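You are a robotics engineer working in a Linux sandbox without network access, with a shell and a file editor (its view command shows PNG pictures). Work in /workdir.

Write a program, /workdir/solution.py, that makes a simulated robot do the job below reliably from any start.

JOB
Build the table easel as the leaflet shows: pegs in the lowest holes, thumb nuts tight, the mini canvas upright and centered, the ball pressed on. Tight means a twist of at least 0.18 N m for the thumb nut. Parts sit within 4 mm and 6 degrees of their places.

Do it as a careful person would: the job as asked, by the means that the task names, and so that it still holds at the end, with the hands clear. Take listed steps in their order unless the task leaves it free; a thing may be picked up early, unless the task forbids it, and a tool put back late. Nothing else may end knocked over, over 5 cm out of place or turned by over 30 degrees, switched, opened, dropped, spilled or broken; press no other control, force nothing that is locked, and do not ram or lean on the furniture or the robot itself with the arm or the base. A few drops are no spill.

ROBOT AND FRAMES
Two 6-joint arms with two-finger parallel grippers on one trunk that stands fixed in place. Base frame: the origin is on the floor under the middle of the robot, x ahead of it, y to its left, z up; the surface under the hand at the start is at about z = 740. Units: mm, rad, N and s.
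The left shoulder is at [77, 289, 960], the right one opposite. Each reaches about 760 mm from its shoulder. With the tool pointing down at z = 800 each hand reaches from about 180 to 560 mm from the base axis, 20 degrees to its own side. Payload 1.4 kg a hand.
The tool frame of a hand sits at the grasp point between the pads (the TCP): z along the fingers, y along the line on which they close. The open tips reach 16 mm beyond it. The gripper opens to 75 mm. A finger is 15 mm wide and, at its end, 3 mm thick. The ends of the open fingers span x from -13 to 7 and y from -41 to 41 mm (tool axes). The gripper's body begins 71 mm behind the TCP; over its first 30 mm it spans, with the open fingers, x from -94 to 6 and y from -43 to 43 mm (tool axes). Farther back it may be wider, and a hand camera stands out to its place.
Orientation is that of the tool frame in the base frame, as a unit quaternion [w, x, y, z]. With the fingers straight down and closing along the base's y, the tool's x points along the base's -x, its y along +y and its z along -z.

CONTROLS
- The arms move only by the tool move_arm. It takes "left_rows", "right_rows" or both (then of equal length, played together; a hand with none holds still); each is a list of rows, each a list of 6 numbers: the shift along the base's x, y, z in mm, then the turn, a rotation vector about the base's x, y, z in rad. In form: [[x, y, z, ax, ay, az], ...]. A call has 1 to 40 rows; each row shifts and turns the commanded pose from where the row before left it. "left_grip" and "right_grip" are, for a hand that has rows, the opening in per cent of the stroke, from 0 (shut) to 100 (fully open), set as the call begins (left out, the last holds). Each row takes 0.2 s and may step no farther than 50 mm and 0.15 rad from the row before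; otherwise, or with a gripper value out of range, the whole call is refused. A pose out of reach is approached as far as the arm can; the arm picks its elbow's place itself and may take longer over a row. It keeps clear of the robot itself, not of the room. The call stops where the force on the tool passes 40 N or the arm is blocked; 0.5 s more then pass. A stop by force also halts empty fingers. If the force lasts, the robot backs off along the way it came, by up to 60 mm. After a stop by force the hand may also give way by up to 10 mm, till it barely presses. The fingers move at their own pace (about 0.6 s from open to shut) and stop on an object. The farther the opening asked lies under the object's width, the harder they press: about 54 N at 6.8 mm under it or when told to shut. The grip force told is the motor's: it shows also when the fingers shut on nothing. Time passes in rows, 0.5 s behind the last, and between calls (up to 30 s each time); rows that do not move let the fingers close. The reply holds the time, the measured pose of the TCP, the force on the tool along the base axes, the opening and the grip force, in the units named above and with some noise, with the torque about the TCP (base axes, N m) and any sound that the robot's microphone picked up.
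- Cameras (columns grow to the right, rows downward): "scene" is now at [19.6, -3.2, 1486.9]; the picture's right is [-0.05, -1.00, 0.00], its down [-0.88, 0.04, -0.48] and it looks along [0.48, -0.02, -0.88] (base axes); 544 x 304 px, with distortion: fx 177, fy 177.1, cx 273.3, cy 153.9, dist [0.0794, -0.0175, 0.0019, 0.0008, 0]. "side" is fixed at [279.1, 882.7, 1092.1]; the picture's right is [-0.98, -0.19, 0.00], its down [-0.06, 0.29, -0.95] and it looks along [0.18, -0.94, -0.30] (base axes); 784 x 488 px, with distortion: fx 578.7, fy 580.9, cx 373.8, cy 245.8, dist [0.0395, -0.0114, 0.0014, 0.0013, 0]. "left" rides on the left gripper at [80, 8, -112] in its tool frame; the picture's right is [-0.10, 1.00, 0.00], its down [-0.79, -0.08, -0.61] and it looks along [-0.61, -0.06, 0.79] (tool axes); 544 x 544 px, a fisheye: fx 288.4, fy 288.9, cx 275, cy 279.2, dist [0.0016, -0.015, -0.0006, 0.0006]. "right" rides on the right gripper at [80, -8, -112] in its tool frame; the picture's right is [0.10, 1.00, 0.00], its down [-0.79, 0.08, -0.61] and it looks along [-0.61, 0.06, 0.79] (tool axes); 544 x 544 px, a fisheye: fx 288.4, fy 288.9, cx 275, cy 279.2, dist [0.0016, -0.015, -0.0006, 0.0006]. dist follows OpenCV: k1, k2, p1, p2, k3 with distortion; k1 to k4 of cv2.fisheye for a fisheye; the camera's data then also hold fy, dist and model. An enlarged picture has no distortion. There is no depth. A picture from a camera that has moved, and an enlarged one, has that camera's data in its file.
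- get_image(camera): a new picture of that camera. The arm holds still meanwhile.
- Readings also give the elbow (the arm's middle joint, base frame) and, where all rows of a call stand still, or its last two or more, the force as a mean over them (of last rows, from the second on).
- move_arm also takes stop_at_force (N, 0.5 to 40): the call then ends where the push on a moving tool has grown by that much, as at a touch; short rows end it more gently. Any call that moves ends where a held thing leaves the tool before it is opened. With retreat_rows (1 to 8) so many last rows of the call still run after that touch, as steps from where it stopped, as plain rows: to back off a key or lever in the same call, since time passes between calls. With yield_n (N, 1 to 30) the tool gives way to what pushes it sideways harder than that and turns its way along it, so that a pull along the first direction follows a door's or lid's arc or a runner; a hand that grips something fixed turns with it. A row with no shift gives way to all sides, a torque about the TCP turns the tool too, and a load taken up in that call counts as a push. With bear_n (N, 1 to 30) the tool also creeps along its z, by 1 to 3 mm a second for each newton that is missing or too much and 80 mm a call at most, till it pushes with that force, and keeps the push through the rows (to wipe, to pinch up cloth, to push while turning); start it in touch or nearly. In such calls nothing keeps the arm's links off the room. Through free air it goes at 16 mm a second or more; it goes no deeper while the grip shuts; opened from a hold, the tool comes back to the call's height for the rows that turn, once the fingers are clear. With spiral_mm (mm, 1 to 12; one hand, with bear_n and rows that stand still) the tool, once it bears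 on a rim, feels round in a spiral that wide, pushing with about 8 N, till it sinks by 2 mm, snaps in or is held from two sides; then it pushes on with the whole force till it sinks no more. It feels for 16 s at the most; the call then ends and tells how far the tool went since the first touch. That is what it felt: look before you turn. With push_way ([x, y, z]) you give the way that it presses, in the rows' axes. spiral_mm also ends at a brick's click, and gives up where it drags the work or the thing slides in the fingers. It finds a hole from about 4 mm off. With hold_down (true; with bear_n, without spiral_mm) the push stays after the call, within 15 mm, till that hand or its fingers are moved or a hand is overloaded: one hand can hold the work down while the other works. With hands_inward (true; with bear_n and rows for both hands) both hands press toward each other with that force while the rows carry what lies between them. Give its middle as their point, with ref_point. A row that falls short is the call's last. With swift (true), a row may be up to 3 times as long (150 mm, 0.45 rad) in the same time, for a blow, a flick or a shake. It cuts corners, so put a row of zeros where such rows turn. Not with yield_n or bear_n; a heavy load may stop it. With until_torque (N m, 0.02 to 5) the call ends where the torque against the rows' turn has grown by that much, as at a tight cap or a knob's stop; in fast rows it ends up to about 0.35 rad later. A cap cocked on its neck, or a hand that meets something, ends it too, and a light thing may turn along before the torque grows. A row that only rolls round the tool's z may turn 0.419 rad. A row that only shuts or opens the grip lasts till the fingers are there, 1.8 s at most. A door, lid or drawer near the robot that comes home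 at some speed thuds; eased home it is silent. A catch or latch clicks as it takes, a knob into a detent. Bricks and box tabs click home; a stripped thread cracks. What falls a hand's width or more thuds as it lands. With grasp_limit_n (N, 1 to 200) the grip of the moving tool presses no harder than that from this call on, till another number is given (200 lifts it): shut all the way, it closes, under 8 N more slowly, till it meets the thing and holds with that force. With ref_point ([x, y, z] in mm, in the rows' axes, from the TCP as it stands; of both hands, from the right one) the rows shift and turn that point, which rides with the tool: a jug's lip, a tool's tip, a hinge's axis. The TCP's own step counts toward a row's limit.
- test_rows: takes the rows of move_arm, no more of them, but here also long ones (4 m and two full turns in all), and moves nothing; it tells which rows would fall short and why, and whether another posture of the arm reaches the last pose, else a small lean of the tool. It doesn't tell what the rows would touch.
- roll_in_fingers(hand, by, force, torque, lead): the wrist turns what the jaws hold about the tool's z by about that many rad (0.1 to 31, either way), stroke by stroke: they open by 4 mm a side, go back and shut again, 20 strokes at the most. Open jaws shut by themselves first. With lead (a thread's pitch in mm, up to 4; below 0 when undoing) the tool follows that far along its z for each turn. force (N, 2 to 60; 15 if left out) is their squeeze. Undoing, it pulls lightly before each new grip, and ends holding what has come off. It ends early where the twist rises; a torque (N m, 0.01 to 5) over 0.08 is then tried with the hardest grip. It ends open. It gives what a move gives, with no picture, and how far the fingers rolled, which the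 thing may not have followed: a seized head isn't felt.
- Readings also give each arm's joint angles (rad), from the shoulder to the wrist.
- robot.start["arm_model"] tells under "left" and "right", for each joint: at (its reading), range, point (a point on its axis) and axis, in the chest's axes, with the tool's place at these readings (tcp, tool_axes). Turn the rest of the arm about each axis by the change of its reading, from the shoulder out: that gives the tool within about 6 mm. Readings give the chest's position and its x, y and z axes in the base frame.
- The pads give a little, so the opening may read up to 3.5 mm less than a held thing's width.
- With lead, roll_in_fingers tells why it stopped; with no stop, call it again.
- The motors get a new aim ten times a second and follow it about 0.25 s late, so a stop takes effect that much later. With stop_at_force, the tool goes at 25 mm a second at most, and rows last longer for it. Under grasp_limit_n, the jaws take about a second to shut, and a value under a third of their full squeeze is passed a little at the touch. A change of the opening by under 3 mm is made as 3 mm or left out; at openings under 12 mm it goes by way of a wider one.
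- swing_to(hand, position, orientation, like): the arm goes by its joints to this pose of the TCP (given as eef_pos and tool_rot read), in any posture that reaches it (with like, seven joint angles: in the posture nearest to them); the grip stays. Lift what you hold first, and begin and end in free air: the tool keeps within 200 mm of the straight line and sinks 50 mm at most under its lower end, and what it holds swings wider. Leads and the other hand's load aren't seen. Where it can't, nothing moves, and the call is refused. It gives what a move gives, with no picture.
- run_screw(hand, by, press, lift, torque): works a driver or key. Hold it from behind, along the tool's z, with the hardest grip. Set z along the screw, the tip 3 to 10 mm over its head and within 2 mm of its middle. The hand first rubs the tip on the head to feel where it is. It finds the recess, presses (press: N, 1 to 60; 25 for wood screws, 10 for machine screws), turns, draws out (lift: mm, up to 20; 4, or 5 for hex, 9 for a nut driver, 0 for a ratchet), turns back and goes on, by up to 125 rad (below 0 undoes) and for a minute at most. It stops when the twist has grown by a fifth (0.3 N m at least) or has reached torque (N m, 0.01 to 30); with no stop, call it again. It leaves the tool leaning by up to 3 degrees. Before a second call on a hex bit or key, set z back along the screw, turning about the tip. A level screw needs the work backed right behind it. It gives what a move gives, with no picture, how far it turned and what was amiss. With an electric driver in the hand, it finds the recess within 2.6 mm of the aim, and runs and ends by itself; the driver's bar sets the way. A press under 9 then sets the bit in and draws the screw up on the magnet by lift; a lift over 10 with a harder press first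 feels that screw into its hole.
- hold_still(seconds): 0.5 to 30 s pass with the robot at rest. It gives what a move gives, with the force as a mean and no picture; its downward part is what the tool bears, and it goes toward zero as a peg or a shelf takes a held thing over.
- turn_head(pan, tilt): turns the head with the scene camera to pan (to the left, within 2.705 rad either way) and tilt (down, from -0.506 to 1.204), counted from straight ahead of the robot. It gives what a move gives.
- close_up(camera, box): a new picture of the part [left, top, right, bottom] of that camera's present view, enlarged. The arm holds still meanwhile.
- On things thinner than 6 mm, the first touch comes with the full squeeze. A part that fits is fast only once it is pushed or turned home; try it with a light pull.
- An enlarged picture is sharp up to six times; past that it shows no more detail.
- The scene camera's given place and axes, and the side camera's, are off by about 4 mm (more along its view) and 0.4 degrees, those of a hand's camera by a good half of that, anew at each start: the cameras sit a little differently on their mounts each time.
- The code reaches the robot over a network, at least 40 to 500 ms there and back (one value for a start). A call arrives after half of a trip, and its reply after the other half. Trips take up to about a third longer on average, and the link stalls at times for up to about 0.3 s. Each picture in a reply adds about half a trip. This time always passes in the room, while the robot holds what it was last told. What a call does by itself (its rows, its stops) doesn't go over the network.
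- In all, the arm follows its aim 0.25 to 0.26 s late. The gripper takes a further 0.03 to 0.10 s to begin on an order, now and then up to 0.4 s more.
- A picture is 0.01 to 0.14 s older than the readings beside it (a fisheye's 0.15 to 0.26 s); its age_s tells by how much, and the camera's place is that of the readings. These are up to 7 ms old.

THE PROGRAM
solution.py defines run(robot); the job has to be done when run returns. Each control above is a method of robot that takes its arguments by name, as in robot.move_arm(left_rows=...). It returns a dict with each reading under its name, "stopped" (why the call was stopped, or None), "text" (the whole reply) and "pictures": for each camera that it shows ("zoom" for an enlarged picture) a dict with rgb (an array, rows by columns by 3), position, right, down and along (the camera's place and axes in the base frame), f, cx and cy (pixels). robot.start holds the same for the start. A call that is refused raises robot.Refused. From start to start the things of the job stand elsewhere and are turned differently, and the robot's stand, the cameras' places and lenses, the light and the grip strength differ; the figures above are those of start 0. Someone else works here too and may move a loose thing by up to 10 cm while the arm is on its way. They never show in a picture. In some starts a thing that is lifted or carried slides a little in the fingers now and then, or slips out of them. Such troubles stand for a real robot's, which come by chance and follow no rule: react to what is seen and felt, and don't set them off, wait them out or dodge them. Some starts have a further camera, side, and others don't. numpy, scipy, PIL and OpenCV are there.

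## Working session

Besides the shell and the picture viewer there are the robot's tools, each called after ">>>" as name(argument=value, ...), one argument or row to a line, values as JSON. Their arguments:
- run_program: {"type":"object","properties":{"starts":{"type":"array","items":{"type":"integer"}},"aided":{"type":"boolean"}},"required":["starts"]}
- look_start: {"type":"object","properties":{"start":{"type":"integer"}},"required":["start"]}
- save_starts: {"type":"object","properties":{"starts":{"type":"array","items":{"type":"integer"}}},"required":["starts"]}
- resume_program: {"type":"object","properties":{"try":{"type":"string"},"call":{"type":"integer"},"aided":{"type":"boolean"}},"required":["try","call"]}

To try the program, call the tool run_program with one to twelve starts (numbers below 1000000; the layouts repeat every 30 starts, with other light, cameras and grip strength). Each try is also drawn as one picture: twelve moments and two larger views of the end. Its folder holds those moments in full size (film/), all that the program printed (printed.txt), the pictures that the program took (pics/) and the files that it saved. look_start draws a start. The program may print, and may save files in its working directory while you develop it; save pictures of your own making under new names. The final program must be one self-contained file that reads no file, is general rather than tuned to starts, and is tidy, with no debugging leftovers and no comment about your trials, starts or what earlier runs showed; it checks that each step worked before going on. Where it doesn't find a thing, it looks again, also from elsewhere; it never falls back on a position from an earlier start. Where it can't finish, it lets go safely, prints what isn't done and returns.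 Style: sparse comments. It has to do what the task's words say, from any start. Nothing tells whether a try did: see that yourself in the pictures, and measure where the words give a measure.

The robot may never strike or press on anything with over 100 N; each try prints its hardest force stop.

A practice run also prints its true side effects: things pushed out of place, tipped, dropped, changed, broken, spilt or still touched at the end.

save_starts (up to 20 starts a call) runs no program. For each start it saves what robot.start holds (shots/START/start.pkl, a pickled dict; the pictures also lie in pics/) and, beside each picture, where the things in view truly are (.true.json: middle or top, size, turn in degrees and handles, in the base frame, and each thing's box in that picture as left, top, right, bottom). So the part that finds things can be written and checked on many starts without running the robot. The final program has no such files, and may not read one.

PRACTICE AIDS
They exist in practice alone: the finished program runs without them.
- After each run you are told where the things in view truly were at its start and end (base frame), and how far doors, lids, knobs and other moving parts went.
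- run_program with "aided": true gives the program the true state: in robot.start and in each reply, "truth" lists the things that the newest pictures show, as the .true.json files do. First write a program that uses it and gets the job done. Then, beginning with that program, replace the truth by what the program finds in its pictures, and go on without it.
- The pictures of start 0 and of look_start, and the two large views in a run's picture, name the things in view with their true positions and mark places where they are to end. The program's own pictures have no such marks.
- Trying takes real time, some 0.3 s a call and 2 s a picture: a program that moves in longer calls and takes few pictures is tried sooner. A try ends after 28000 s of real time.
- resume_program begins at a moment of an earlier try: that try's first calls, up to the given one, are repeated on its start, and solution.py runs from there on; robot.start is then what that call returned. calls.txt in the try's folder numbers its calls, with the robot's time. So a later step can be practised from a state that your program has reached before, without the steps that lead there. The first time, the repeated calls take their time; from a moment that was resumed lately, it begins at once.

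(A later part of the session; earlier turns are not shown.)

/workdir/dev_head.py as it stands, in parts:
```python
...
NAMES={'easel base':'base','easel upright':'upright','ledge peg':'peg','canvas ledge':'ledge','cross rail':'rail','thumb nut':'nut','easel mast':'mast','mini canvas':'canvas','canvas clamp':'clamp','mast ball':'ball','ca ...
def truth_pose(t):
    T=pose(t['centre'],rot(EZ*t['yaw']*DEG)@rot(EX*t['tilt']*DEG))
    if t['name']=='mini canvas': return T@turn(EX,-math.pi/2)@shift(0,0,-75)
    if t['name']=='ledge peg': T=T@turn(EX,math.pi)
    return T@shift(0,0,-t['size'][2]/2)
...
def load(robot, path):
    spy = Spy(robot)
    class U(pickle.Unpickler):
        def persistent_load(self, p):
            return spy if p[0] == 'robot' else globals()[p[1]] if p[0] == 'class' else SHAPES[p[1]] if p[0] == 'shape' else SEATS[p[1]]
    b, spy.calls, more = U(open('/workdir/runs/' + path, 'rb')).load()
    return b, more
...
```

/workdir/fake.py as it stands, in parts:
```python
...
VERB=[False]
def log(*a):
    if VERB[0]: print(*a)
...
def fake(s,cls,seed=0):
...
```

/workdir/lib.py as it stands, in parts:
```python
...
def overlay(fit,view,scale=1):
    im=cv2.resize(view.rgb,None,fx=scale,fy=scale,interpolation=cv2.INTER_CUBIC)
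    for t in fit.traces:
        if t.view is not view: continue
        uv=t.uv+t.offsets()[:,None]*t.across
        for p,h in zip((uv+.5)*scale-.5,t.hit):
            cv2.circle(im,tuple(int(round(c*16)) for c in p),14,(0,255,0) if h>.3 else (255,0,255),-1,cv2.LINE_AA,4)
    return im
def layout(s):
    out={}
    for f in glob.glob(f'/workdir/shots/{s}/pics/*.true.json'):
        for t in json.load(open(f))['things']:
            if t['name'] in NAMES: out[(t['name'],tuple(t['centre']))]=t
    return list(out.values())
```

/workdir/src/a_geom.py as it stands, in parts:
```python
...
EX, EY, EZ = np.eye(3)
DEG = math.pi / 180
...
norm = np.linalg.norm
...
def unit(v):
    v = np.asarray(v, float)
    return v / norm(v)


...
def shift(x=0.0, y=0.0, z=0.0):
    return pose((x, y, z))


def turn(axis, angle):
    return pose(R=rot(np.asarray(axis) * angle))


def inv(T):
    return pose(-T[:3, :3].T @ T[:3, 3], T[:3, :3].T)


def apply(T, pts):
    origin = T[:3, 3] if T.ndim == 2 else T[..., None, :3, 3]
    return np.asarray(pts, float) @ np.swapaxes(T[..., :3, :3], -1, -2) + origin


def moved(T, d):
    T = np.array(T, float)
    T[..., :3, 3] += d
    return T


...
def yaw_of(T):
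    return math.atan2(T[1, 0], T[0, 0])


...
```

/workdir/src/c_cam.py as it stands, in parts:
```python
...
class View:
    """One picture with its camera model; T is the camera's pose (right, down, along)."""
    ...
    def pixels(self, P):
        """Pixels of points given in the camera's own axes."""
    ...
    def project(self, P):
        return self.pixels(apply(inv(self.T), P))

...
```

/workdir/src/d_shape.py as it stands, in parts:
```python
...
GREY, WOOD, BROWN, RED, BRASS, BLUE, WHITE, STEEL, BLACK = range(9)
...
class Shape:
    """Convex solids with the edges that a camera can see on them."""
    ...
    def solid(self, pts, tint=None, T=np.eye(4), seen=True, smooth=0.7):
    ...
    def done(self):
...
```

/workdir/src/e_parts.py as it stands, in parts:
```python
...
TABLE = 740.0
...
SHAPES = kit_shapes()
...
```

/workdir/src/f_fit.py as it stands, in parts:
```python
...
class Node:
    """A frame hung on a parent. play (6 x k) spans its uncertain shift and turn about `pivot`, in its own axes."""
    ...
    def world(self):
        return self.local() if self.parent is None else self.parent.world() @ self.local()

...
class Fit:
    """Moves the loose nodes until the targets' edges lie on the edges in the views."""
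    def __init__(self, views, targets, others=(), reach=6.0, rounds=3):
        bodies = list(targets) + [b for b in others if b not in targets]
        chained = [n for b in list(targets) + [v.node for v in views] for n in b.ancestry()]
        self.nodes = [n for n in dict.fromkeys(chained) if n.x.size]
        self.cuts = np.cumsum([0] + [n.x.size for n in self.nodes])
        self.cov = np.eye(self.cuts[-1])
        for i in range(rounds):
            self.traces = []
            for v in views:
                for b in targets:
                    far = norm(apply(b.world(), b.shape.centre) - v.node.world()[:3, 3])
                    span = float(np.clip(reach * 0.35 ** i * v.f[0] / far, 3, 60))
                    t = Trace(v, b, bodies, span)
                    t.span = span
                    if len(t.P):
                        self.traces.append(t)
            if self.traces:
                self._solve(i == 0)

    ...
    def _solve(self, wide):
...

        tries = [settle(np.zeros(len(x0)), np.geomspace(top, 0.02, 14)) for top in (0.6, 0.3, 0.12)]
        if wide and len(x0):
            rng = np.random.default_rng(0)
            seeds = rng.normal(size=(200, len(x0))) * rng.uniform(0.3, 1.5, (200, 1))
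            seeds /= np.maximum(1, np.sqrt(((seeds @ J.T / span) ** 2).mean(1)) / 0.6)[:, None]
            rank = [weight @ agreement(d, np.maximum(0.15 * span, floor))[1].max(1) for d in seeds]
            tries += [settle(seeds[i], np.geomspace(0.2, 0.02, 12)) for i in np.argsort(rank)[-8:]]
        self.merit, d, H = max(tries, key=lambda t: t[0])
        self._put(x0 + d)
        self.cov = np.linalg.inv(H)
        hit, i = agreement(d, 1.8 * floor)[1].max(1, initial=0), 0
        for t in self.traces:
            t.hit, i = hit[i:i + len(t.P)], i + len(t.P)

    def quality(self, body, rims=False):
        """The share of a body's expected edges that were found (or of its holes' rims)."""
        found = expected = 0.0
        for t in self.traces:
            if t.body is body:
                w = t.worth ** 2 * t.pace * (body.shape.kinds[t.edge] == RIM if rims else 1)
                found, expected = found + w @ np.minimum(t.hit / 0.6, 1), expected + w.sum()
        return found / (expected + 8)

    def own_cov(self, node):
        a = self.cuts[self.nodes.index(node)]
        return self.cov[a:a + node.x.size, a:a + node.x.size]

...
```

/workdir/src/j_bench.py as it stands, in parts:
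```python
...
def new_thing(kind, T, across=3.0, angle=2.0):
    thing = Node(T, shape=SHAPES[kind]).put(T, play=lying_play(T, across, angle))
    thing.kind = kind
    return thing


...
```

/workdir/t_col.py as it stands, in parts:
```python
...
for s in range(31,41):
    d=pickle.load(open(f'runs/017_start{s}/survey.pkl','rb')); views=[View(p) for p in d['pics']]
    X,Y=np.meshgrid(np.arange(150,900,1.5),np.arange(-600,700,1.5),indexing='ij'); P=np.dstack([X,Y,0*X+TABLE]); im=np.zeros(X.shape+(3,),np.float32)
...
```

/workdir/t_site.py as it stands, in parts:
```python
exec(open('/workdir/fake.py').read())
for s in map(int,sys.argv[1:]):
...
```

```bash
cd /workdir && cat > src/j_a_plot.py <<'E'


# ---------------------------------------------------------------- finding things on the table

CELL, CORNER = 1.5, np.array([120.0, -620.0])
GROUND = np.dstack(np.meshgrid(CORNER[0] + CELL * np.arange(560), CORNER[1] + CELL * np.arange(940), TABLE,
                               indexing="ij")).astype(np.float32)
HUES = {WOOD: (8, 28), BRASS: (8, 29), BROWN: (28, 39), RED: (39, 62), BLUE: (-178, -145)}
KIT = dict(base=1, ledge=1, rail=1, clamp=1, upright=2, mast=1, nut=2, ball=1, peg=2, block=1)

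# The turns in which each part can rest on the table, the usual one first.
AS_IS, OVER, ON_BACK, ON_FRONT = (turn(EX, a * DEG) for a in (0, 180, -90, 90))
ON_SIDE = turn(EY, 90 * DEG)
RESTS = dict(upright=[ON_BACK, ON_SIDE], peg=[ON_BACK, AS_IS], ledge=[AS_IS, OVER, ON_BACK, ON_FRONT],
             rail=[AS_IS, ON_BACK], nut=[AS_IS, OVER, ON_BACK], mast=[ON_BACK, ON_SIDE], canvas=[ON_BACK, ON_FRONT],
             clamp=[AS_IS, OVER, ON_BACK, ON_FRONT, ON_SIDE, OVER @ ON_SIDE])


def resting(kind):
    turns = RESTS.get(kind, [AS_IS])
    return [shift(z=TABLE - apply(R, SHAPES[kind].verts)[:, 2].min() * (kind != "base")) @ R for R in turns]


def grown(mask, cells):
    return cv2.dilate(mask.astype(np.uint8), cv2.getStructuringElement(cv2.MORPH_ELLIPSE, (2 * cells + 1,) * 2)) > 0


def closed(mask, cells):
    return ~grown(~grown(mask, cells), cells)


class Plot:
    """Pictures from one camera position, laid flat on the table and sorted by colour."""

    def __init__(self, views):
        self.views, self.eye = views, views[0].node.world()[:3, 3]
        rgb, self.unknown = np.zeros(GROUND.shape, np.float32), np.ones(GROUND.shape[:2], bool)
        for view in views:
            own = apply(inv(view.node.world()), GROUND.reshape(-1, 3)).reshape(GROUND.shape)
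            uv = view.pixels(own).astype(np.float32)
            inside = ((uv > 0) & (uv < (view.w - 1, view.h - 1))).all(2) & (own[..., 2] > 0.3 * norm(own, axis=2))
            rgb[inside] = cv2.remap(view.smooth, uv, None, cv2.INTER_LINEAR)[inside]
            self.unknown &= ~inside
        middle = ~self.unknown & (np.abs(GROUND[..., 0] - 470) < 160) & (np.abs(GROUND[..., 1] - 100) < 500)
        dull = rgb[middle & (np.ptp(rgb, axis=2) < 0.25 * rgb.max(2)) & (rgb.max(2) > 50)]
        rgb = cv2.GaussianBlur(rgb, (3, 3), 0.6) / (np.median(dull, 0) if len(dull) else 120)
        a, b = ((rgb[..., 0] - rgb[..., k]) / (rgb.sum(2) + 0.2) for k in (2, 1))
        vivid, hue, light = np.hypot(a, b), np.arctan2(b, a) / DEG, rgb.mean(2)
        self.tinted = {t: (vivid > 0.11) & (hue > low) & (hue < high) for t, (low, high) in HUES.items()}
        self.tinted[WHITE] = (vivid < 0.11) & (light > 1.33)
        self.tinted[BLACK] = light < 0.33
        self.grey = (vivid < 0.045) & (light > 0.78) & (light < 1.25)

    def cells(self, points):
        """Where points show on the plot, as column and row."""
        scale = (self.eye[2] - TABLE) / np.maximum(self.eye[2] - points[..., 2:], 20)
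        return ((self.eye[:2] + (points[..., :2] - self.eye[:2]) * scale - CORNER) / CELL)[..., ::-1]

    def outline(self, hulls, T, size=GROUND.shape[:2], origin=0, step=1):
        mask = np.zeros(size, np.uint8)
        for hull in hulls:
            corners = ((self.cells(apply(T, hull)) - origin) / step * 8).round().astype(np.int32)
            cv2.fillConvexPoly(mask, cv2.convexHull(corners), 1, shift=3)
        return mask > 0

    def cover(self, body, margin=2):
        self.unknown |= grown(self.outline(body.shape.hulls, body.world()), margin)

    def table_limits(self):
        """The x of the table's near edge, and the y of its right and left edges."""
        def run_end(share, start, way):
            bare = np.r_[share[start::way], 0] > 0.12
            return start + way * bare.argmin()

        near = run_end(self.grey[:, 180:720].mean(1), 230, -1)
        across = self.grey[near + 6:near + 260].mean(0)
        return CORNER[0] + CELL * near, *(CORNER[1] + CELL * run_end(across, 420, way) for way in (-1, 1))

    def leaflet(self):
        """A wedge behind the lower edge of the large white sheet."""
        _, labels, stats, _ = cv2.connectedComponentsWithStats(closed(self.tinted[WHITE] & ~self.unknown, 2).astype(np.uint8))
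        if len(stats) < 2 or stats[1:, 4].max() < 2500:
            return None
        hull = cv2.convexHull(np.argwhere(labels == 1 + stats[1:, 4].argmax()).astype(np.int32))
        corners = CORNER + CELL * cv2.approxPolyDP(hull, 6, True)[:, 0]
        a, b = max(zip(corners, np.roll(corners, 1, 0)), key=lambda e: abs(e[0][1] - e[1][1]) - 0.8 * (e[0][0] + e[1][0]))
        along = unit(np.r_[b - a, 0])
        back = np.cross(along, EZ) * np.sign(along[1])
        ends = [np.r_[p, TABLE] + along * k for p, k in ((a, -12), (b, 12))]
        return Node(np.eye(4), shape=Shape(WHITE).solid([p + back * d + EZ * z for p in ends
                                                         for d, z in ((-3, 0), (135, 275), (230, 0))]).done())

    def matches(self, hulls, rests, patch):
        """Poses in which the hulls' outline agrees with the patch, with scores of up to 1."""
        patch = closed(patch & ~self.unknown, 2)
        points = np.vstack(hulls)
        centre = (points.min(0) + points.max(0)) / 2
        radius = norm(points - centre, axis=1).max()
        step, found = 2 if radius > 60 else 1, []
        layers = [np.where(self.unknown, 0, np.where(patch, 1, -1)), patch]
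        layers = [cv2.blur(m.astype(np.float32), (step, step))[::step, ::step] for m in layers]
        area = self.outline(hulls, shift(450) @ rests[0]).sum()
        _, _, stats, middles = cv2.connectedComponentsWithStats(patch.astype(np.uint8))
        for i in sorted(np.flatnonzero(stats[1:, 4] > 0.3 * area) + 1, key=lambda i: abs(math.log(stats[i, 4] / area))):
            for rest in rests:
                height = apply(rest, centre)[2]
                xy = self.eye[:2] + (CORNER + CELL * middles[i, ::-1] - self.eye[:2]) * (
                    self.eye[2] - height) / (self.eye[2] - TABLE)
                for yaw in np.linspace(0, 2 * math.pi, int(np.clip(radius / 4, 6, 30)) * 4, endpoint=False):
                    T = shift(*xy) @ turn(EZ, yaw) @ moved(rest, -apply(rest, centre) * (1, 1, 0))
                    found.append(self._slide(hulls, T, height, layers, stats[i], step))
            if max(score for score, _ in found) > 0.8:
                break
        return sorted(found, key=lambda f: -f[0])

    def _slide(self, hulls, T, height, layers, stats, step):
        """Slides one outline over one blob."""
        spread = self.cells(apply(T, np.vstack(hulls))) / step
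        origin = np.floor(spread.min(0)) - 4
        size = np.minimum(np.ceil(spread.max(0)) + 5 - origin, 500).astype(int)
        body = self.outline(hulls, T, size[::-1], origin * step, step)
        ring = grown(body, 4 // step + 1) & ~grown(body, 1)
        spare = np.maximum(size - stats[2:4] // step, 0) + 3
        low, span = stats[:2] // step - spare, stats[2:4] // step + 2 * spare
        window = np.float32([[1, 0, -low[0]], [0, 1, -low[1]]])
        inside, around = (cv2.matchTemplate(cv2.warpAffine(layer, window, tuple(span)), np.float32(m), cv2.TM_CCORR) / max(1, m.sum())
                          for layer, m in zip(layers, (body, ring)))
        _, score, _, at = cv2.minMaxLoc(inside - 0.8 * around)
        d = (low + at - origin)[::-1] * step * CELL * (self.eye[2] - height) / (self.eye[2] - TABLE)
        return score, moved(T, (*d, 0))

    def find(self, kind, others):
        """The best likeness of a part among the patches that nothing explains yet, checked against the edges."""
        shape, rests = SHAPES[kind], resting(kind)
        found = self.matches(shape.hulls, rests[:1], self.tinted[shape.tint])
        if len(rests) > 1 and (others is None or not found or found[0][0] < 0.75):
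            found = self.matches(shape.hulls, rests, self.tinted[shape.tint])
        tried = []
        for score, T in found:
            if score < max(0.35, found[0][0] - 0.15) or len(tried) == 8:
                break
            if not any(alike(kind, T, t.T) for _, t in tried):
                thing = new_thing(kind, T, 2.5, 250 / shape.radius)
                fit = Fit(self.views, [thing], others, 5, 2)
                log("   try", kind, round(score, 2), T[:2, 3], round(yaw_of(T) / DEG), round(fit.quality(thing), 2), round(fit.merit, 1))
                tried.append(((fit.merit + 30 * score) * (fit.quality(thing) > 0.4), thing))
        merit, thing = max(tried, key=lambda t: t[0], default=(0, None))
        return new_thing(kind, thing.world(), 2, 0.7) if merit > 0 else None


def alike(kind, A, B):
    """Whether two poses of a part differ by little, or only by a turn that leaves it the same."""
    if norm(apply(A, SHAPES[kind].centre) - apply(B, SHAPES[kind].centre)) > 12:
        return False
    same = np.abs((A[:3, :3] * B[:3, :3]).sum(0)) if kind in ("rail", "block") else (A[:3, :3] * B[:3, :3]).sum(0)
    return same[2] > 0.85 and (kind in ("peg", "nut", "ball") or same[0] > 0.85)
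E
python - <<'E'
def sub(f,a,b,n=1):
    s=open(f).read(); assert a in s,(f,a); open(f,'w').write(s.replace(a,b,n))
sub('/workdir/src/f_fit.py','''        self.cov = np.eye(self.cuts[-1])
''','''        self.cov, self.merit = np.eye(self.cuts[-1]), 0.0
''')
E
cat > t_det.py <<'E'
exec(open('/workdir/fake.py').read())
VERB[0]=len(sys.argv)==2
STAND=SHAPES['holder'].hulls+[h+(0,0,6) for h in SHAPES['canvas'].hulls]
for s in map(int,sys.argv[1:]):
    d=pickle.load(open(f'runs/017_start{s}/survey.pkl','rb')); views=[View(p) for p in d['pics']]; t0=time.time()
    for v in views: v.node=Node(v.T)
    p=Plot(views); lim=p.table_limits(); t1=time.time()
    p.unknown|=(GROUND[...,0]<lim[0])|(GROUND[...,1]<lim[1])|(GROUND[...,1]>lim[2])
    f=p.matches(STAND,[shift(z=TABLE)],p.tinted[BLUE]|p.tinted[BLACK]|p.tinted[WHITE]); t2=time.time()
    things=[new_thing('holder',f[0][1]),new_thing('canvas',f[0][1]@shift(z=6))]
    for t in things: p.cover(t,4)
    leaf=p.leaflet(); p.cover(leaf,0)
    for k,n in KIT.items():
        for i in range(n):
            t=p.find(k,things)
            if t is None: print('missing',k); continue
            things.append(t); p.cover(t)
    out=[]
    for tr in layout(s-30):
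        k=NAMES[tr['name']]; T=truth_pose(tr); c=[t for t in things if t.kind==k]
        if not c: continue
        t=min(c,key=lambda t:norm(middle(t)-tr['centre'])); e=norm(middle(t)-apply(T,SHAPES[k].centre))
        ax=2 if k in('peg','upright','mast','nut','ball') else 0; a=math.acos(np.clip(T[:3,ax]@t.T[:3,ax],-1,1))/DEG
        if k in ('rail','block','holder'): a=min(a,180-a)
        out.append(f'{k[:3]} {e:.0f}/{a:.0f}'+('!!!' if e>14 or a>8 else ''))
    print(s,np.round(lim),np.round([t1-t0,t2-t1,time.time()-t2],1),round(f[0][0],2),leaf.shape.verts[[0,3],:2].round().ravel(),' '.join(out),flush=True)
E
python t_det.py 31 32 33 34 35 > tmp/o1 2>&1 & python t_det.py 36 37 38 39 40 > tmp/o2 2>&1; wait; cat tmp/o1 tmp/o2
```

```text
31 [ 326. -533.  673.] [0.6 0.3 2.2] 0.88 [ 792. -293.  809.  156.] bas 10/0 upr 11/0 peg 13/1 upr 10/0 peg 10/0 led 12/0 rai 13/0 mas 10/0 can 11/0 cla 12/0 nut 13/0 nut 11/0 bal 15/0!!! blo 12/0
32 [ 268. -468.  733.] [0.3 0.4 3. ] 0.88 [ 755. -331.  734.  116.] bas 2/0 upr 2/0 peg 0/2 upr 3/0 peg 1/1 led 2/180!!! rai 1/1 mas 5/1 can 6/178!!! cla 1/1 nut 1/0 nut 1/0 bal 1/0 blo 1/0
33 [ 225. -419.  790.] [0.3 0.8 2.5] 0.78 [ 696. -171.  708.  282.] bas 11/0 upr 19/0!!! peg 11/0 upr 19/0!!! peg 8/2 led 8/1 rai 7/0 mas 18/1!!! can 26/1!!! cla 12/1 nut 7/0 nut 9/0 bal 7/0 blo 6/1
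34 [ 266. -362.  790.] [0.4 0.3 2.3] 0.86 [ 761. -155.  690.  281.] bas 7/1 upr 6/0 peg 6/1 upr 6/0 peg 6/0 led 6/0 rai 7/0 mas 6/0 can 8/0 cla 9/0 nut 7/0 nut 10/0 bal 7/0 blo 7/0
35 [ 264. -408.  790.] [0.4 0.3 3.3] 0.92 [ 708. -192.  711.  252.] bas 8/1 upr 9/0 peg 8/1 upr 8/1 peg 8/1 led 9/180!!! rai 10/1 mas 10/180!!! can 9/0 cla 9/0 nut 11/0 nut 10/0 bal 9/0 blo 10/1
36 [ 324. -413.  790.] [0.7 0.3 1.9] 0.95 [ 776. -212.  769.  236.] bas 10/0 upr 10/0 peg 10/1 upr 12/0 peg 11/0 led 10/0 rai 11/0 mas 11/0 can 15/1!!! cla 12/1 nut 11/0 nut 13/0 bal 10/0 blo 10/0
37 [ 214. -419.  782.] [0.9 0.3 3.1] 0.82 [ 670. -162.  695.  283.] bas 5/0 upr 6/0 peg 4/1 upr 5/0 peg 3/0 led 4/0 rai 4/0 mas 8/180!!! can 5/180!!! cla 4/0 nut 3/0 nut 4/0 bal 4/0 blo 3/0 hol 5/0
38 [ 196. -467.  727.] [0.7 0.3 4.5] 0.92 [ 632. -293.  662.  151.] bas 6/0 upr 8/0 peg 20/90!!! upr 7/0 peg 7/0 led 6/0 rai 7/0 mas 8/0 can 8/177!!! cla 6/0 nut 6/0 nut 6/0 bal 7/0 blo 7/0 hol 7/3
39 [ 273. -377.  790.] [0.6 0.4 3.1] 0.84 [ 714. -140.  765.  303.] bas 5/1 upr 6/1 peg 6/0 upr 6/0 peg 10/1 led 6/0 rai 7/0 mas 11/0 can 7/2 cla 7/0 nut 7/0 nut 8/0 bal 7/0 blo 7/0
40 [ 226. -524.  674.] [0.7 0.3 3.1] 0.91 [ 666. -443.  657.    5.] bas 8/0 upr 9/0 peg 8/0 upr 9/0 peg 9/0 led 10/0 rai 8/0 mas 11/1 can 9/179!!! cla 10/0 nut 9/0 nut 9/0 bal 9/0 blo 9/0 hol 8/1
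```

```bash
cd /workdir && python t_det.py 32 | grep -e ledge -e mast -e clamp;  python t_det.py 35 | grep -e ledge -e mast -e clamp -e upright; cat > t_fl.py <<'E'
exec(open('/workdir/fake.py').read())
ims=[]
for s,k in ((32,'ledge'),(35,'ledge'),(35,'mast')):
    d=pickle.load(open(f'runs/017_start{s}/survey.pkl','rb')); views=[View(p) for p in d['pics']]
    for v in views: v.node=Node(v.T)
    T=[truth_pose(t) for t in layout(s-30) if NAMES[t['name']]==k][0]; c=SHAPES[k].centre; row=[]
    for F in (T,shift(*apply(T,c))@turn(EZ,math.pi)@shift(*-apply(T,c))@T):
        t=new_thing(k,F,6,2); Fit(views,[t],[],16,2); f=Fit(views,[t],[],4,2); print(k,f.merit,f.quality(t),f.quality(t,True))
        v=min(views,key=lambda v:norm(v.project(middle(t))-(272,153))); u=v.project(middle(t))*3
        row.append(cv2.getRectSubPix(overlay(f,v,3),(480,380),tuple(u)))
    ims.append(np.vstack(row))
cv2.imwrite('tmp/a.png',np.hstack(ims)[...,::-1])
E
python t_fl.py
```

```text
   try ledge 0.93 [533.91 -50.72] 3 0.98 212.7
   try ledge 0.9 [533.91 -50.72] -177 0.8 259.2
   try clamp 0.93 [ 294.98 -122.9 ] 0 0.66 86.0
   try clamp 0.93 [ 294.98 -122.9 ] 180 0.8 102.2
   try mast 0.93 [350.98 471.23] -93 0.67 100.6
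   try mast 0.92 [337.59 218.53] 87 0.67 100.4
   try ledge 0.9 [467.97 -16.45] 3 0.99 351.8
   try ledge 0.89 [470.93 -16.45] -177 0.87 559.7
   try clamp 0.85 [ 292.46 -119.17] 0 0.97 94.9
   try clamp 0.85 [ 292.46 -119.17] 180 0.75 77.5
   try upright 0.64 [377.11 394.87] -12 0.77 225.8
   try upright 0.64 [377.11 394.87] 78 0.81 228.8
   try upright 0.63 [455.56 423.19] 0 0.8 234.5
   try upright 0.63 [455.56 423.19] 90 0.79 232.5
   try upright 0.63 [408.59 540.13] 168 0.94 262.5
   try upright 0.63 [408.59 540.13] -102 0.88 239.0
   try upright 0.62 [455.56 572.48] 180 0.94 265.5
   try upright 0.62 [455.56 572.48] -90 0.87 245.5
   try upright 0.64 [377.11 394.87] -12 0.77 225.8
   try upright 0.64 [377.11 394.87] 78 0.81 228.8
   try upright 0.63 [408.59 540.13] 168 0.94 262.5
   try upright 0.63 [408.59 540.13] -102 0.88 239.0
   try mast 0.91 [340.45 376.83] 93 0.58 98.8
   try mast 0.89 [327.06 629.52] -87 0.55 95.9
ledge 212.72911024681702 0.9781720986350937 0.9576808074911914
ledge 259.1370294442263 0.8016987482010381 0.18998161209666492
ledge 350.81288188545375 0.9926444130301786 0.9714047279222542
ledge 561.1009466126835 0.8663081644009214 0.1912471914308147
mast 205.98635930259297 0.9644394728465749 0.0
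mast 182.93138162252376 0.8805488591294047 0.0
```

View /workdir/tmp/a.png

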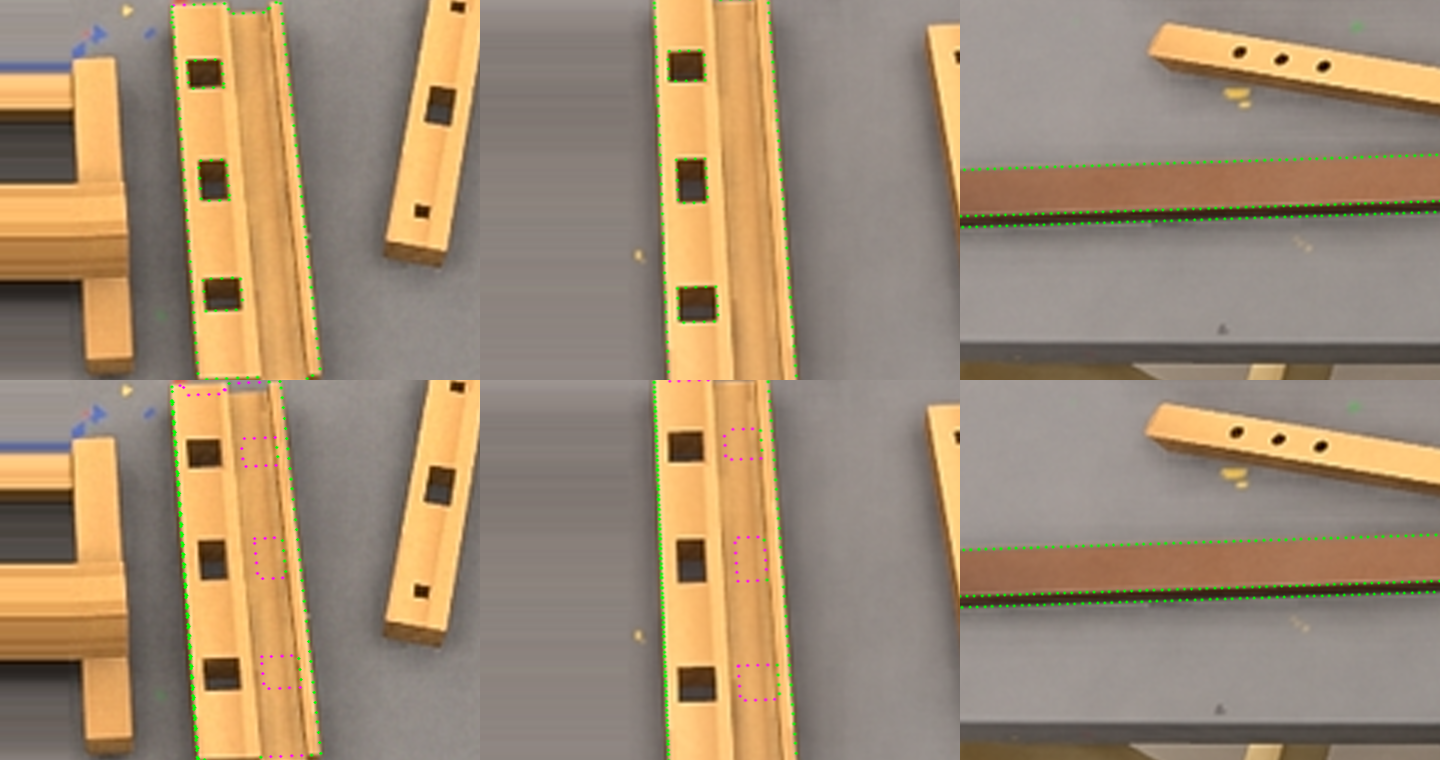

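```bash
cd /workdir && python - <<'E'
def sub(f,a,b,n=1):
    s=open(f).read(); assert a in s,(f,a); open(f,'w').write(s.replace(a,b,n))
s=open('src/j_a_plot.py').read()
a=s.index('    def find('); b=s.index('def alike')
s=s[:a]+'''    def find(self, kind, others):
        """The best likeness of a part among the patches that nothing explains yet, checked against the edges."""
        shape, rests = SHAPES[kind], resting(kind)
        hulls = [h for h, tint in zip(shape.hulls, shape.tints) if tint == shape.tint]
        patch = self.tinted[shape.tint] | (self.tinted[BLUE] | self.tinted[BLACK]) * (kind == "canvas")
        found, tried = self.matches(hulls, rests, patch), []
        for score, T in found:
            if score < max(0.4, found[0][0] - 0.15) or len(tried) == 10:
                break
            if not any(alike(kind, T, t.T) for _, t in tried):
                thing = new_thing(kind, T, 3, 350 / shape.radius)
                Fit(self.views, [thing], others, 9, 1)
                fit = Fit(self.views, [thing], others, 4, 2)
                usual = abs(T[2, :3] @ rests[0][2, :3]) > 0.9 if kind == "upright" else T[2, :3] @ rests[0][2, :3] > 0.9
                log("   try", kind, round(score, 2), T[:2, 3], round(yaw_of(T) / DEG), usual, round(fit.likeness(thing), 2))
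                tried.append(((fit.likeness(thing) + score / 2 + 0.06 * usual) * (fit.quality(thing) > 0.5), thing))
        merit, thing = max(tried, key=lambda t: t[0], default=(0, None))
        return new_thing(kind, thing.world(), 4, 0.7) if merit > 0 else None

    def share(self, body, mask):
        """How much of the body's outline is in the mask."""
        return mask[self.outline(body.shape.hulls, body.world())].mean()


'''+s[b:]
s=s.replace('''    same = np.abs((A[:3, :3] * B[:3, :3]).sum(0)) if kind in ("rail", "block") else (A[:3, :3] * B[:3, :3]).sum(0)
''','''    same = (A[:3, :3] * B[:3, :3]).sum(0)
    same[0] = abs(same[0]) if kind in ("rail", "block", "upright", "mast") else same[0]
''')
s=s.replace('''usual = abs(T[2, :3] @ rests[0][2, :3]) > 0.9 if kind == "upright" else T[2, :3] @ rests[0][2, :3] > 0.9''','''usual = T[2, :3] @ rests[0][2, :3] > 0.9''')
open('src/j_a_plot.py','w').write(s)
sub('src/f_fit.py','''    def own_cov(''','''    def likeness(self, body):
        """A quality that gives the holes more say, to tell a part from its mirror image."""
        return self.quality(body) + 0.3 * self.quality(body, rims=True)

    def own_cov(''')
sub('src/f_fit.py','self.cov, self.merit = np.eye(self.cuts[-1]), 0.0','self.cov = np.eye(self.cuts[-1])')
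sub('src/f_fit.py','self.merit, d, H = max','_, d, H = max')
E
python t_det.py 31 32 33 34 35 > tmp/o1 2>&1 & python t_det.py 36 37 38 39 40 > tmp/o2 2>&1; wait; cat tmp/o1 tmp/o2 | cut -d']' -f2,4-; python t_det.py 37 | grep -e mast -e nut -e peg -e ball
```

```text
 [0.6 0.3 5.5] bas 10/0 upr 11/0 peg 13/1 upr 10/0 peg 10/0 led 12/0 rai 13/0 mas 10/0 can 11/0 cla 12/0 nut 13/0 nut 11/0 bal 15/0!!! blo 12/0
 [0.3 0.3 3.6] bas 2/0 upr 2/0 peg 0/3 upr 3/0 peg 1/1 led 2/0 rai 1/1 mas 5/1 can 6/178!!! cla 1/1 nut 1/0 nut 1/0 bal 1/0 blo 1/0
 [0.7 0.5 4.8] bas 11/0 upr 19/0!!! peg 11/0 upr 19/0!!! peg 8/2 led 8/1 rai 7/0 mas 18/1!!! can 26/1!!! cla 12/1 nut 7/0 nut 9/0 bal 7/0 blo 6/1
 [0.5 0.3 4.5] bas 7/1 upr 6/0 peg 6/1 upr 6/0 peg 6/0 led 6/0 rai 7/0 mas 6/0 can 8/0 cla 9/0 nut 7/0 nut 10/0 bal 7/0 blo 7/0
 [0.5 0.3 5.1] bas 8/1 upr 9/0 peg 8/1 upr 8/0 peg 8/1 led 9/0 rai 10/1 mas 10/180!!! can 9/0 cla 9/0 nut 11/0 nut 10/0 bal 9/0 blo 10/1
 [0.6 0.3 4.3] bas 10/0 upr 10/0 peg 10/1 upr 12/0 peg 11/0 led 10/0 rai 11/0 mas 12/180!!! can 15/1!!! cla 12/1 nut 11/0 nut 13/0 bal 10/0 blo 10/0
 [0.6 0.3 4.7] bas 5/0 upr 6/0 peg 4/1 upr 5/0 peg 3/0 led 4/0 rai 4/0 mas 8/180!!! can 5/180!!! cla 4/0 nut 3/0 nut 4/0 bal 4/0 blo 3/0 hol 5/0
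missing mast
missing peg
 [0.7 0.2 4.2] bas 6/0 upr 8/0 peg 392/103!!! upr 7/0 peg 7/0 led 6/0 rai 7/0 can 8/177!!! cla 6/0 nut 6/0 nut 6/0 bal 7/0 blo 7/0 hol 7/3
 [0.4 0.2 4. ] bas 5/1 upr 6/1 peg 6/0 upr 5/0 peg 10/1 led 6/0 rai 7/0 mas 7/180!!! can 7/2 cla 7/0 nut 6/0 nut 8/0 bal 7/0 blo 7/0
 [0.4 0.3 5. ] bas 8/0 upr 9/0 peg 8/0 upr 9/0 peg 9/0 led 10/0 rai 8/0 mas 11/179!!! can 9/179!!! cla 10/0 nut 9/0 nut 9/0 bal 9/0 blo 9/0 hol 8/1
   try mast 0.88 [291.58 375.51] 93 False 0.61
   try mast 0.87 [278.19 628.21] -87 False 0.61
   try nut 0.88 [620.59 -72.54] 90 False 0.71
   try nut 0.88 [605.7  -66.12] -135 False 0.84
   try nut 0.88 [603.65 -72.54] -90 False 0.81
   try nut 0.87 [615.62 -80.08] 30 False 0.79
   try nut 0.87 [605.7  -78.96] -45 False 0.81
   try nut 0.86 [617.07 -66.12] 135 False 0.75
   try nut 0.82 [618.25 -73.11] 0 False 0.88
   try nut 0.78 [615.28 -73.11] 0 True 1.11
   try nut 0.76 [612.12 -64.07] 180 False 0.48
   try nut 0.95 [ 265.35 -126.13] 0 False 0.9
   try nut 0.93 [ 263.87 -126.13] 0 True 1.14
   try nut 0.92 [ 257.02 -118.72] -135 False 0.68
   try nut 0.92 [ 271.92 -125.15] 90 False 0.67
   try nut 0.91 [ 254.97 -125.15] -90 False 0.69
   try nut 0.89 [ 266.94 -132.69] 30 False 0.64
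   try nut 0.83 [ 263.44 -115.2 ] 180 False 0.62
   try nut 0.83 [ 257.02 -131.57] -45 False 0.63
   try nut 0.82 [ 269.87 -118.72] 135 False 0.61
   try ball 0.99 [609.56  -2.51] 0 True 0.89
   try peg 0.95 [ 438.96 -199.28] 90 True 0.95
   try peg 0.87 [ 429.05 -129.67] -45 True 0.91
37 [ 214. -419.  782.] [0.3 0.3 4.5] 0.82 [ 670. -162.  695.  283.] bas 5/0 upr 6/0 peg 4/1 upr 5/0 peg 3/0 led 4/0 rai 4/0 mas 8/180!!! can 5/180!!! cla 4/0 nut 3/0 nut 4/0 bal 4/0 blo 3/0 hol 5/0
```

```bash
cd /workdir && python - <<'E'
s=open('src/j_a_plot.py').read()
a=s.index('    def find('); b=s.index('    def share')
s=s[:a]+'''    def find(self, kind, others):
        """The best likeness of a part among the patches that nothing explains yet, checked against the edges."""
        shape, tried = SHAPES[kind], []
        hulls = [h for h, tint in zip(shape.hulls, shape.tints) if tint == shape.tint]
        patch = self.tinted[shape.tint] | (self.tinted[BLUE] | self.tinted[BLACK]) * (kind == "canvas")
        for i, rest in enumerate(resting(kind)):
            found, poses = self.matches(hulls, rest, patch), []
            for score, T in found:
                if score > max(0.35, found[0][0] - 0.15) and len(poses) < 4 and not any(alike(kind, T, P) for P in poses):
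                    poses.append(T)
                    thing = new_thing(kind, T, 3, 350 / shape.radius)
                    Fit(self.views, [thing], others, 9, 1)
                    fit = Fit(self.views, [thing], others, 4, 2)
                    log("   try", kind, i, round(score, 2), T[:2, 3], round(yaw_of(T) / DEG), round(fit.likeness(thing), 2))
                    if fit.quality(thing) > 0.5:
                        tried.append((fit.likeness(thing) + score / 2 + 0.06 * (i == 0), thing))
        if tried:
            return new_thing(kind, max(tried, key=lambda t: t[0])[1].world(), 4, 0.7)
        return None

'''+s[b:]
a=s.index('    def matches('); b=s.index('    def _slide')
s=s[:a]+'''    def matches(self, hulls, rest, patch):
        """Poses in which the hulls' outline agrees with the patch, with scores of up to 1, the best first."""
        patch = closed(patch & ~self.unknown, 2)
        points = np.vstack(hulls)
        centre = (points.min(0) + points.max(0)) / 2
        radius, height = norm(points - centre, axis=1).max(), apply(rest, centre)[2]
        rest = moved(rest, -apply(rest, centre) * (1, 1, 0))
        step, found = 2 if radius > 60 else 1, []
        layers = [np.where(self.unknown, 0, np.where(patch, 1, np.where(self.tinted[BLACK], 0.3, -1))), patch]
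        layers = [cv2.blur(m.astype(np.float32), (step, step))[::step, ::step] for m in layers]
        area = self.outline(hulls, shift(450) @ rest).sum()
        _, _, stats, middles = cv2.connectedComponentsWithStats(patch.astype(np.uint8))
        blobs = np.flatnonzero(stats[1:, 4] > 0.3 * area) + 1
        for i in sorted(blobs, key=lambda i: abs(math.log(stats[i, 4] / area)))[:5]:
            xy = self.eye[:2] + (CORNER + CELL * middles[i, ::-1] - self.eye[:2]) * (self.eye[2] - height) / (
                self.eye[2] - TABLE)
            for yaw in np.linspace(0, 2 * math.pi, int(np.clip(radius / 4, 6, 30)) * 4, endpoint=False):
                found.append(self._slide(hulls, shift(*xy) @ turn(EZ, yaw) @ rest, height, layers, stats[i], step))
            if max(score for score, _ in found) > 0.8:
                break
        return sorted(found, key=lambda f: -f[0])

'''+s[b:]
open('src/j_a_plot.py','w').write(s)
E
sed -i 's/\[shift(z=TABLE)\]/shift(z=TABLE)/' t_det.py
python t_det.py 31 32 33 34 35 > tmp/o1 2>&1 & python t_det.py 36 37 38 39 40 > tmp/o2 2>&1; wait; cat tmp/o1 tmp/o2 | cut -d']' -f2,4-; python t_det.py 37 | grep -e mast -e upright
```

```text
 [0.6 0.3 7.2] bas 10/0 upr 11/0 peg 13/1 upr 10/0 peg 10/0 led 12/0 rai 13/0 mas 10/0 can 11/0 cla 12/0 nut 13/0 nut 11/0 bal 15/0!!! blo 12/0
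 [1.2 0.3 7.1] bas 2/0 upr 2/0 peg 0/3 upr 3/0 peg 1/1 led 2/0 rai 1/1 mas 2/1 can 6/178!!! cla 1/1 nut 1/0 nut 1/0 bal 1/0 blo 1/0
 [0.6 0.6 7.8] bas 11/0 upr 19/0!!! peg 11/0 upr 19/0!!! peg 8/2 led 8/1 rai 7/0 mas 24/179!!! can 26/1!!! cla 12/1 nut 7/0 nut 9/0 bal 7/0 blo 6/1
 [0.4 0.2 6.9] bas 7/1 upr 6/0 peg 6/1 upr 6/0 peg 6/0 led 6/0 rai 7/0 mas 6/0 can 8/0 cla 9/0 nut 7/0 nut 10/0 bal 7/0 blo 7/0
 [0.4 0.2 7.4] bas 8/1 upr 9/0 peg 8/1 upr 8/0 peg 8/1 led 9/0 rai 10/1 mas 9/0 can 9/0 cla 9/0 nut 11/0 nut 10/0 bal 9/0 blo 10/1
 [0.5 0.3 7.6] bas 10/0 upr 10/0 peg 10/1 upr 12/0 peg 11/0 led 10/0 rai 11/0 mas 11/0 can 15/1!!! cla 12/1 nut 11/0 nut 13/0 bal 10/0 blo 10/0
 [0.4 0.3 6.9] bas 5/0 upr 6/0 peg 4/1 upr 5/0 peg 3/0 led 4/0 rai 4/0 mas 7/0 can 5/180!!! cla 4/0 nut 3/0 nut 4/0 bal 4/0 blo 3/0 hol 5/0
missing peg
 [0.3 0.3 7.6] bas 6/0 upr 8/0 peg 392/103!!! upr 7/0 peg 7/0 led 6/0 rai 7/0 mas 8/0 can 8/177!!! cla 6/0 nut 6/0 nut 6/0 bal 7/0 blo 7/0 hol 7/3
 [0.7 0.2 7.2] bas 5/1 upr 6/1 peg 6/0 upr 5/0 peg 10/1 led 6/0 rai 7/0 mas 5/0 can 7/2 cla 7/0 nut 6/0 nut 8/0 bal 7/0 blo 7/0
 [0.7 0.3 7.2] bas 8/0 upr 9/0 peg 8/0 upr 9/0 peg 9/0 led 10/0 rai 8/0 mas 10/1 can 9/179!!! cla 10/0 nut 9/0 nut 9/0 bal 9/0 blo 9/0 hol 8/1
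   try upright 0 0.82 [413.44 538.8 ] 175 1.23
   try upright 0 0.8 [400.5  390.96] -5 0.8
   try upright 0 0.78 [347.6  399.78] 5 0.81
   try upright 0 0.78 [334.66 547.62] -175 1.17
   try upright 1 0.82 [413.44 538.8 ] -95 0.98
   try upright 1 0.8 [400.5  390.96] 85 0.89
   try upright 0 0.78 [347.6  399.78] 5 0.81
   try upright 0 0.78 [334.66 547.62] -175 1.17
   try upright 1 0.78 [347.6  399.78] 95 0.86
   try upright 1 0.78 [334.66 547.62] -85 0.92
   try mast 0 0.69 [293.39 378.93] 3 0.95
   try mast 0 0.68 [279.99 631.61] -177 0.97
   try mast 1 0.88 [291.58 375.51] 93 0.61
   try mast 1 0.87 [278.19 628.21] -87 0.61
```

```bash
cd /workdir && python - <<'E'
def sub(f,a,b,n=1):
    s=open(f).read(); assert a in s,(f,a); open(f,'w').write(s.replace(a,b,n))
s=open('src/f_fit.py').read()
a=s.index('    def quality('); b=s.index('    def own_cov')
s=s[:a]+'''    def quality(self, body, longest=np.inf):
        """The share of a body's expected edges, up to some length, that were found."""
        found = expected = 0.0
        for t in self.traces:
            if t.body is body:
                ends = body.shape.verts[body.shape.edges[t.edge]]
                w = t.worth ** 2 * t.pace * (norm(ends[:, 0] - ends[:, 1], axis=1) < longest)
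                found, expected = found + w @ np.minimum(t.hit / 0.6, 1), expected + w.sum()
        return found / (expected + 8)

    def likeness(self, body):
        """A quality that gives holes and ends more say, to tell a part from its mirror image."""
        return self.quality(body) + 0.5 * self.quality(body, 26)

'''+s[b:]
open('src/f_fit.py','w').write(s)
E
for s in 31 33 35 36 37; do python t_det.py $s | grep -e 'mast 0' -e '!!!' | cut -c1-250; done > tmp/o1 2>&1 & for s in 32 34 38 39 40; do python t_det.py $s | grep -e 'mast 0' -e '!!!'| cut -c1-250; done > tmp/o2 2>&1; wait; cat tmp/o1 tmp/o2 | sed 's/.*bas /bas /'
```

```text
   try mast 0 0.82 [385.44 412.72] 180 1.42
   try mast 0 0.82 [385.44 162.67] 0 1.28
bas 10/0 upr 11/0 peg 13/1 upr 10/0 peg 10/0 led 12/0 rai 13/0 mas 10/0 can 11/0 cla 12/0 nut 13/0 nut 11/0 bal 15/0!!! blo 12/0
   try mast 0 0.73 [307.36 613.1 ] -177 1.14
   try mast 0 0.73 [320.75 360.43] 3 1.22
bas 11/0 upr 19/0!!! peg 11/0 upr 19/0!!! peg 8/2 led 8/1 rai 7/0 mas 24/179!!! can 26/1!!! cla 12/1 nut 7/0 nut 9/0 bal 7/0 blo 6/1
   try mast 0 0.7 [329.19 632.93] -177 1.38
   try mast 0 0.69 [342.59 380.25] 3 1.27
   try mast 0 0.75 [409.13 523.84] 177 1.4
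   try mast 0 0.75 [395.74 271.17] -3 1.32
bas 10/0 upr 10/0 peg 10/1 upr 12/0 peg 11/0 led 10/0 rai 11/0 mas 11/0 can 15/1!!! cla 12/1 nut 11/0 nut 13/0 bal 10/0 blo 10/0
   try mast 0 0.69 [293.39 378.93] 3 1.31
   try mast 0 0.68 [279.99 631.61] -177 1.38
bas 5/0 upr 6/0 peg 4/1 upr 5/0 peg 3/0 led 4/0 rai 4/0 mas 7/0 can 5/180!!! cla 4/0 nut 3/0 nut 4/0 bal 4/0 blo 3/0 hol 5/0
   try mast 0 0.71 [353.19 470.58] 177 1.39
   try mast 0 0.69 [339.79 220.89] -3 1.26
bas 2/0 upr 2/0 peg 0/3 upr 3/0 peg 1/1 led 2/0 rai 1/1 mas 2/1 can 6/178!!! cla 1/1 nut 1/0 nut 1/0 bal 1/0 blo 1/0
   try mast 0 0.68 [356.56 695.16] -177 1.4
   try mast 0 0.66 [369.96 445.47] 3 1.32
   try mast 0 0.65 [250.89 540.38] 177 1.37
   try mast 0 0.65 [230.81 288.23] -6 1.2
bas 6/0 upr 8/0 peg 392/103!!! upr 7/0 peg 7/0 led 6/0 rai 7/0 mas 8/0 can 8/177!!! cla 6/0 nut 6/0 nut 6/0 bal 7/0 blo 7/0 hol 7/3
   try mast 0 0.7 [335.83 688.28] 180 1.38
   try mast 0 0.69 [335.83 435.25] 0 1.24
   try mast 0 0.67 [283.91 258.01] 3 1.2
   try mast 0 0.67 [270.51 507.71] -177 1.34
bas 8/0 upr 9/0 peg 8/0 upr 9/0 peg 9/0 led 10/0 rai 8/0 mas 10/1 can 9/179!!! cla 10/0 nut 9/0 nut 9/0 bal 9/0 blo 9/0 hol 8/1
```

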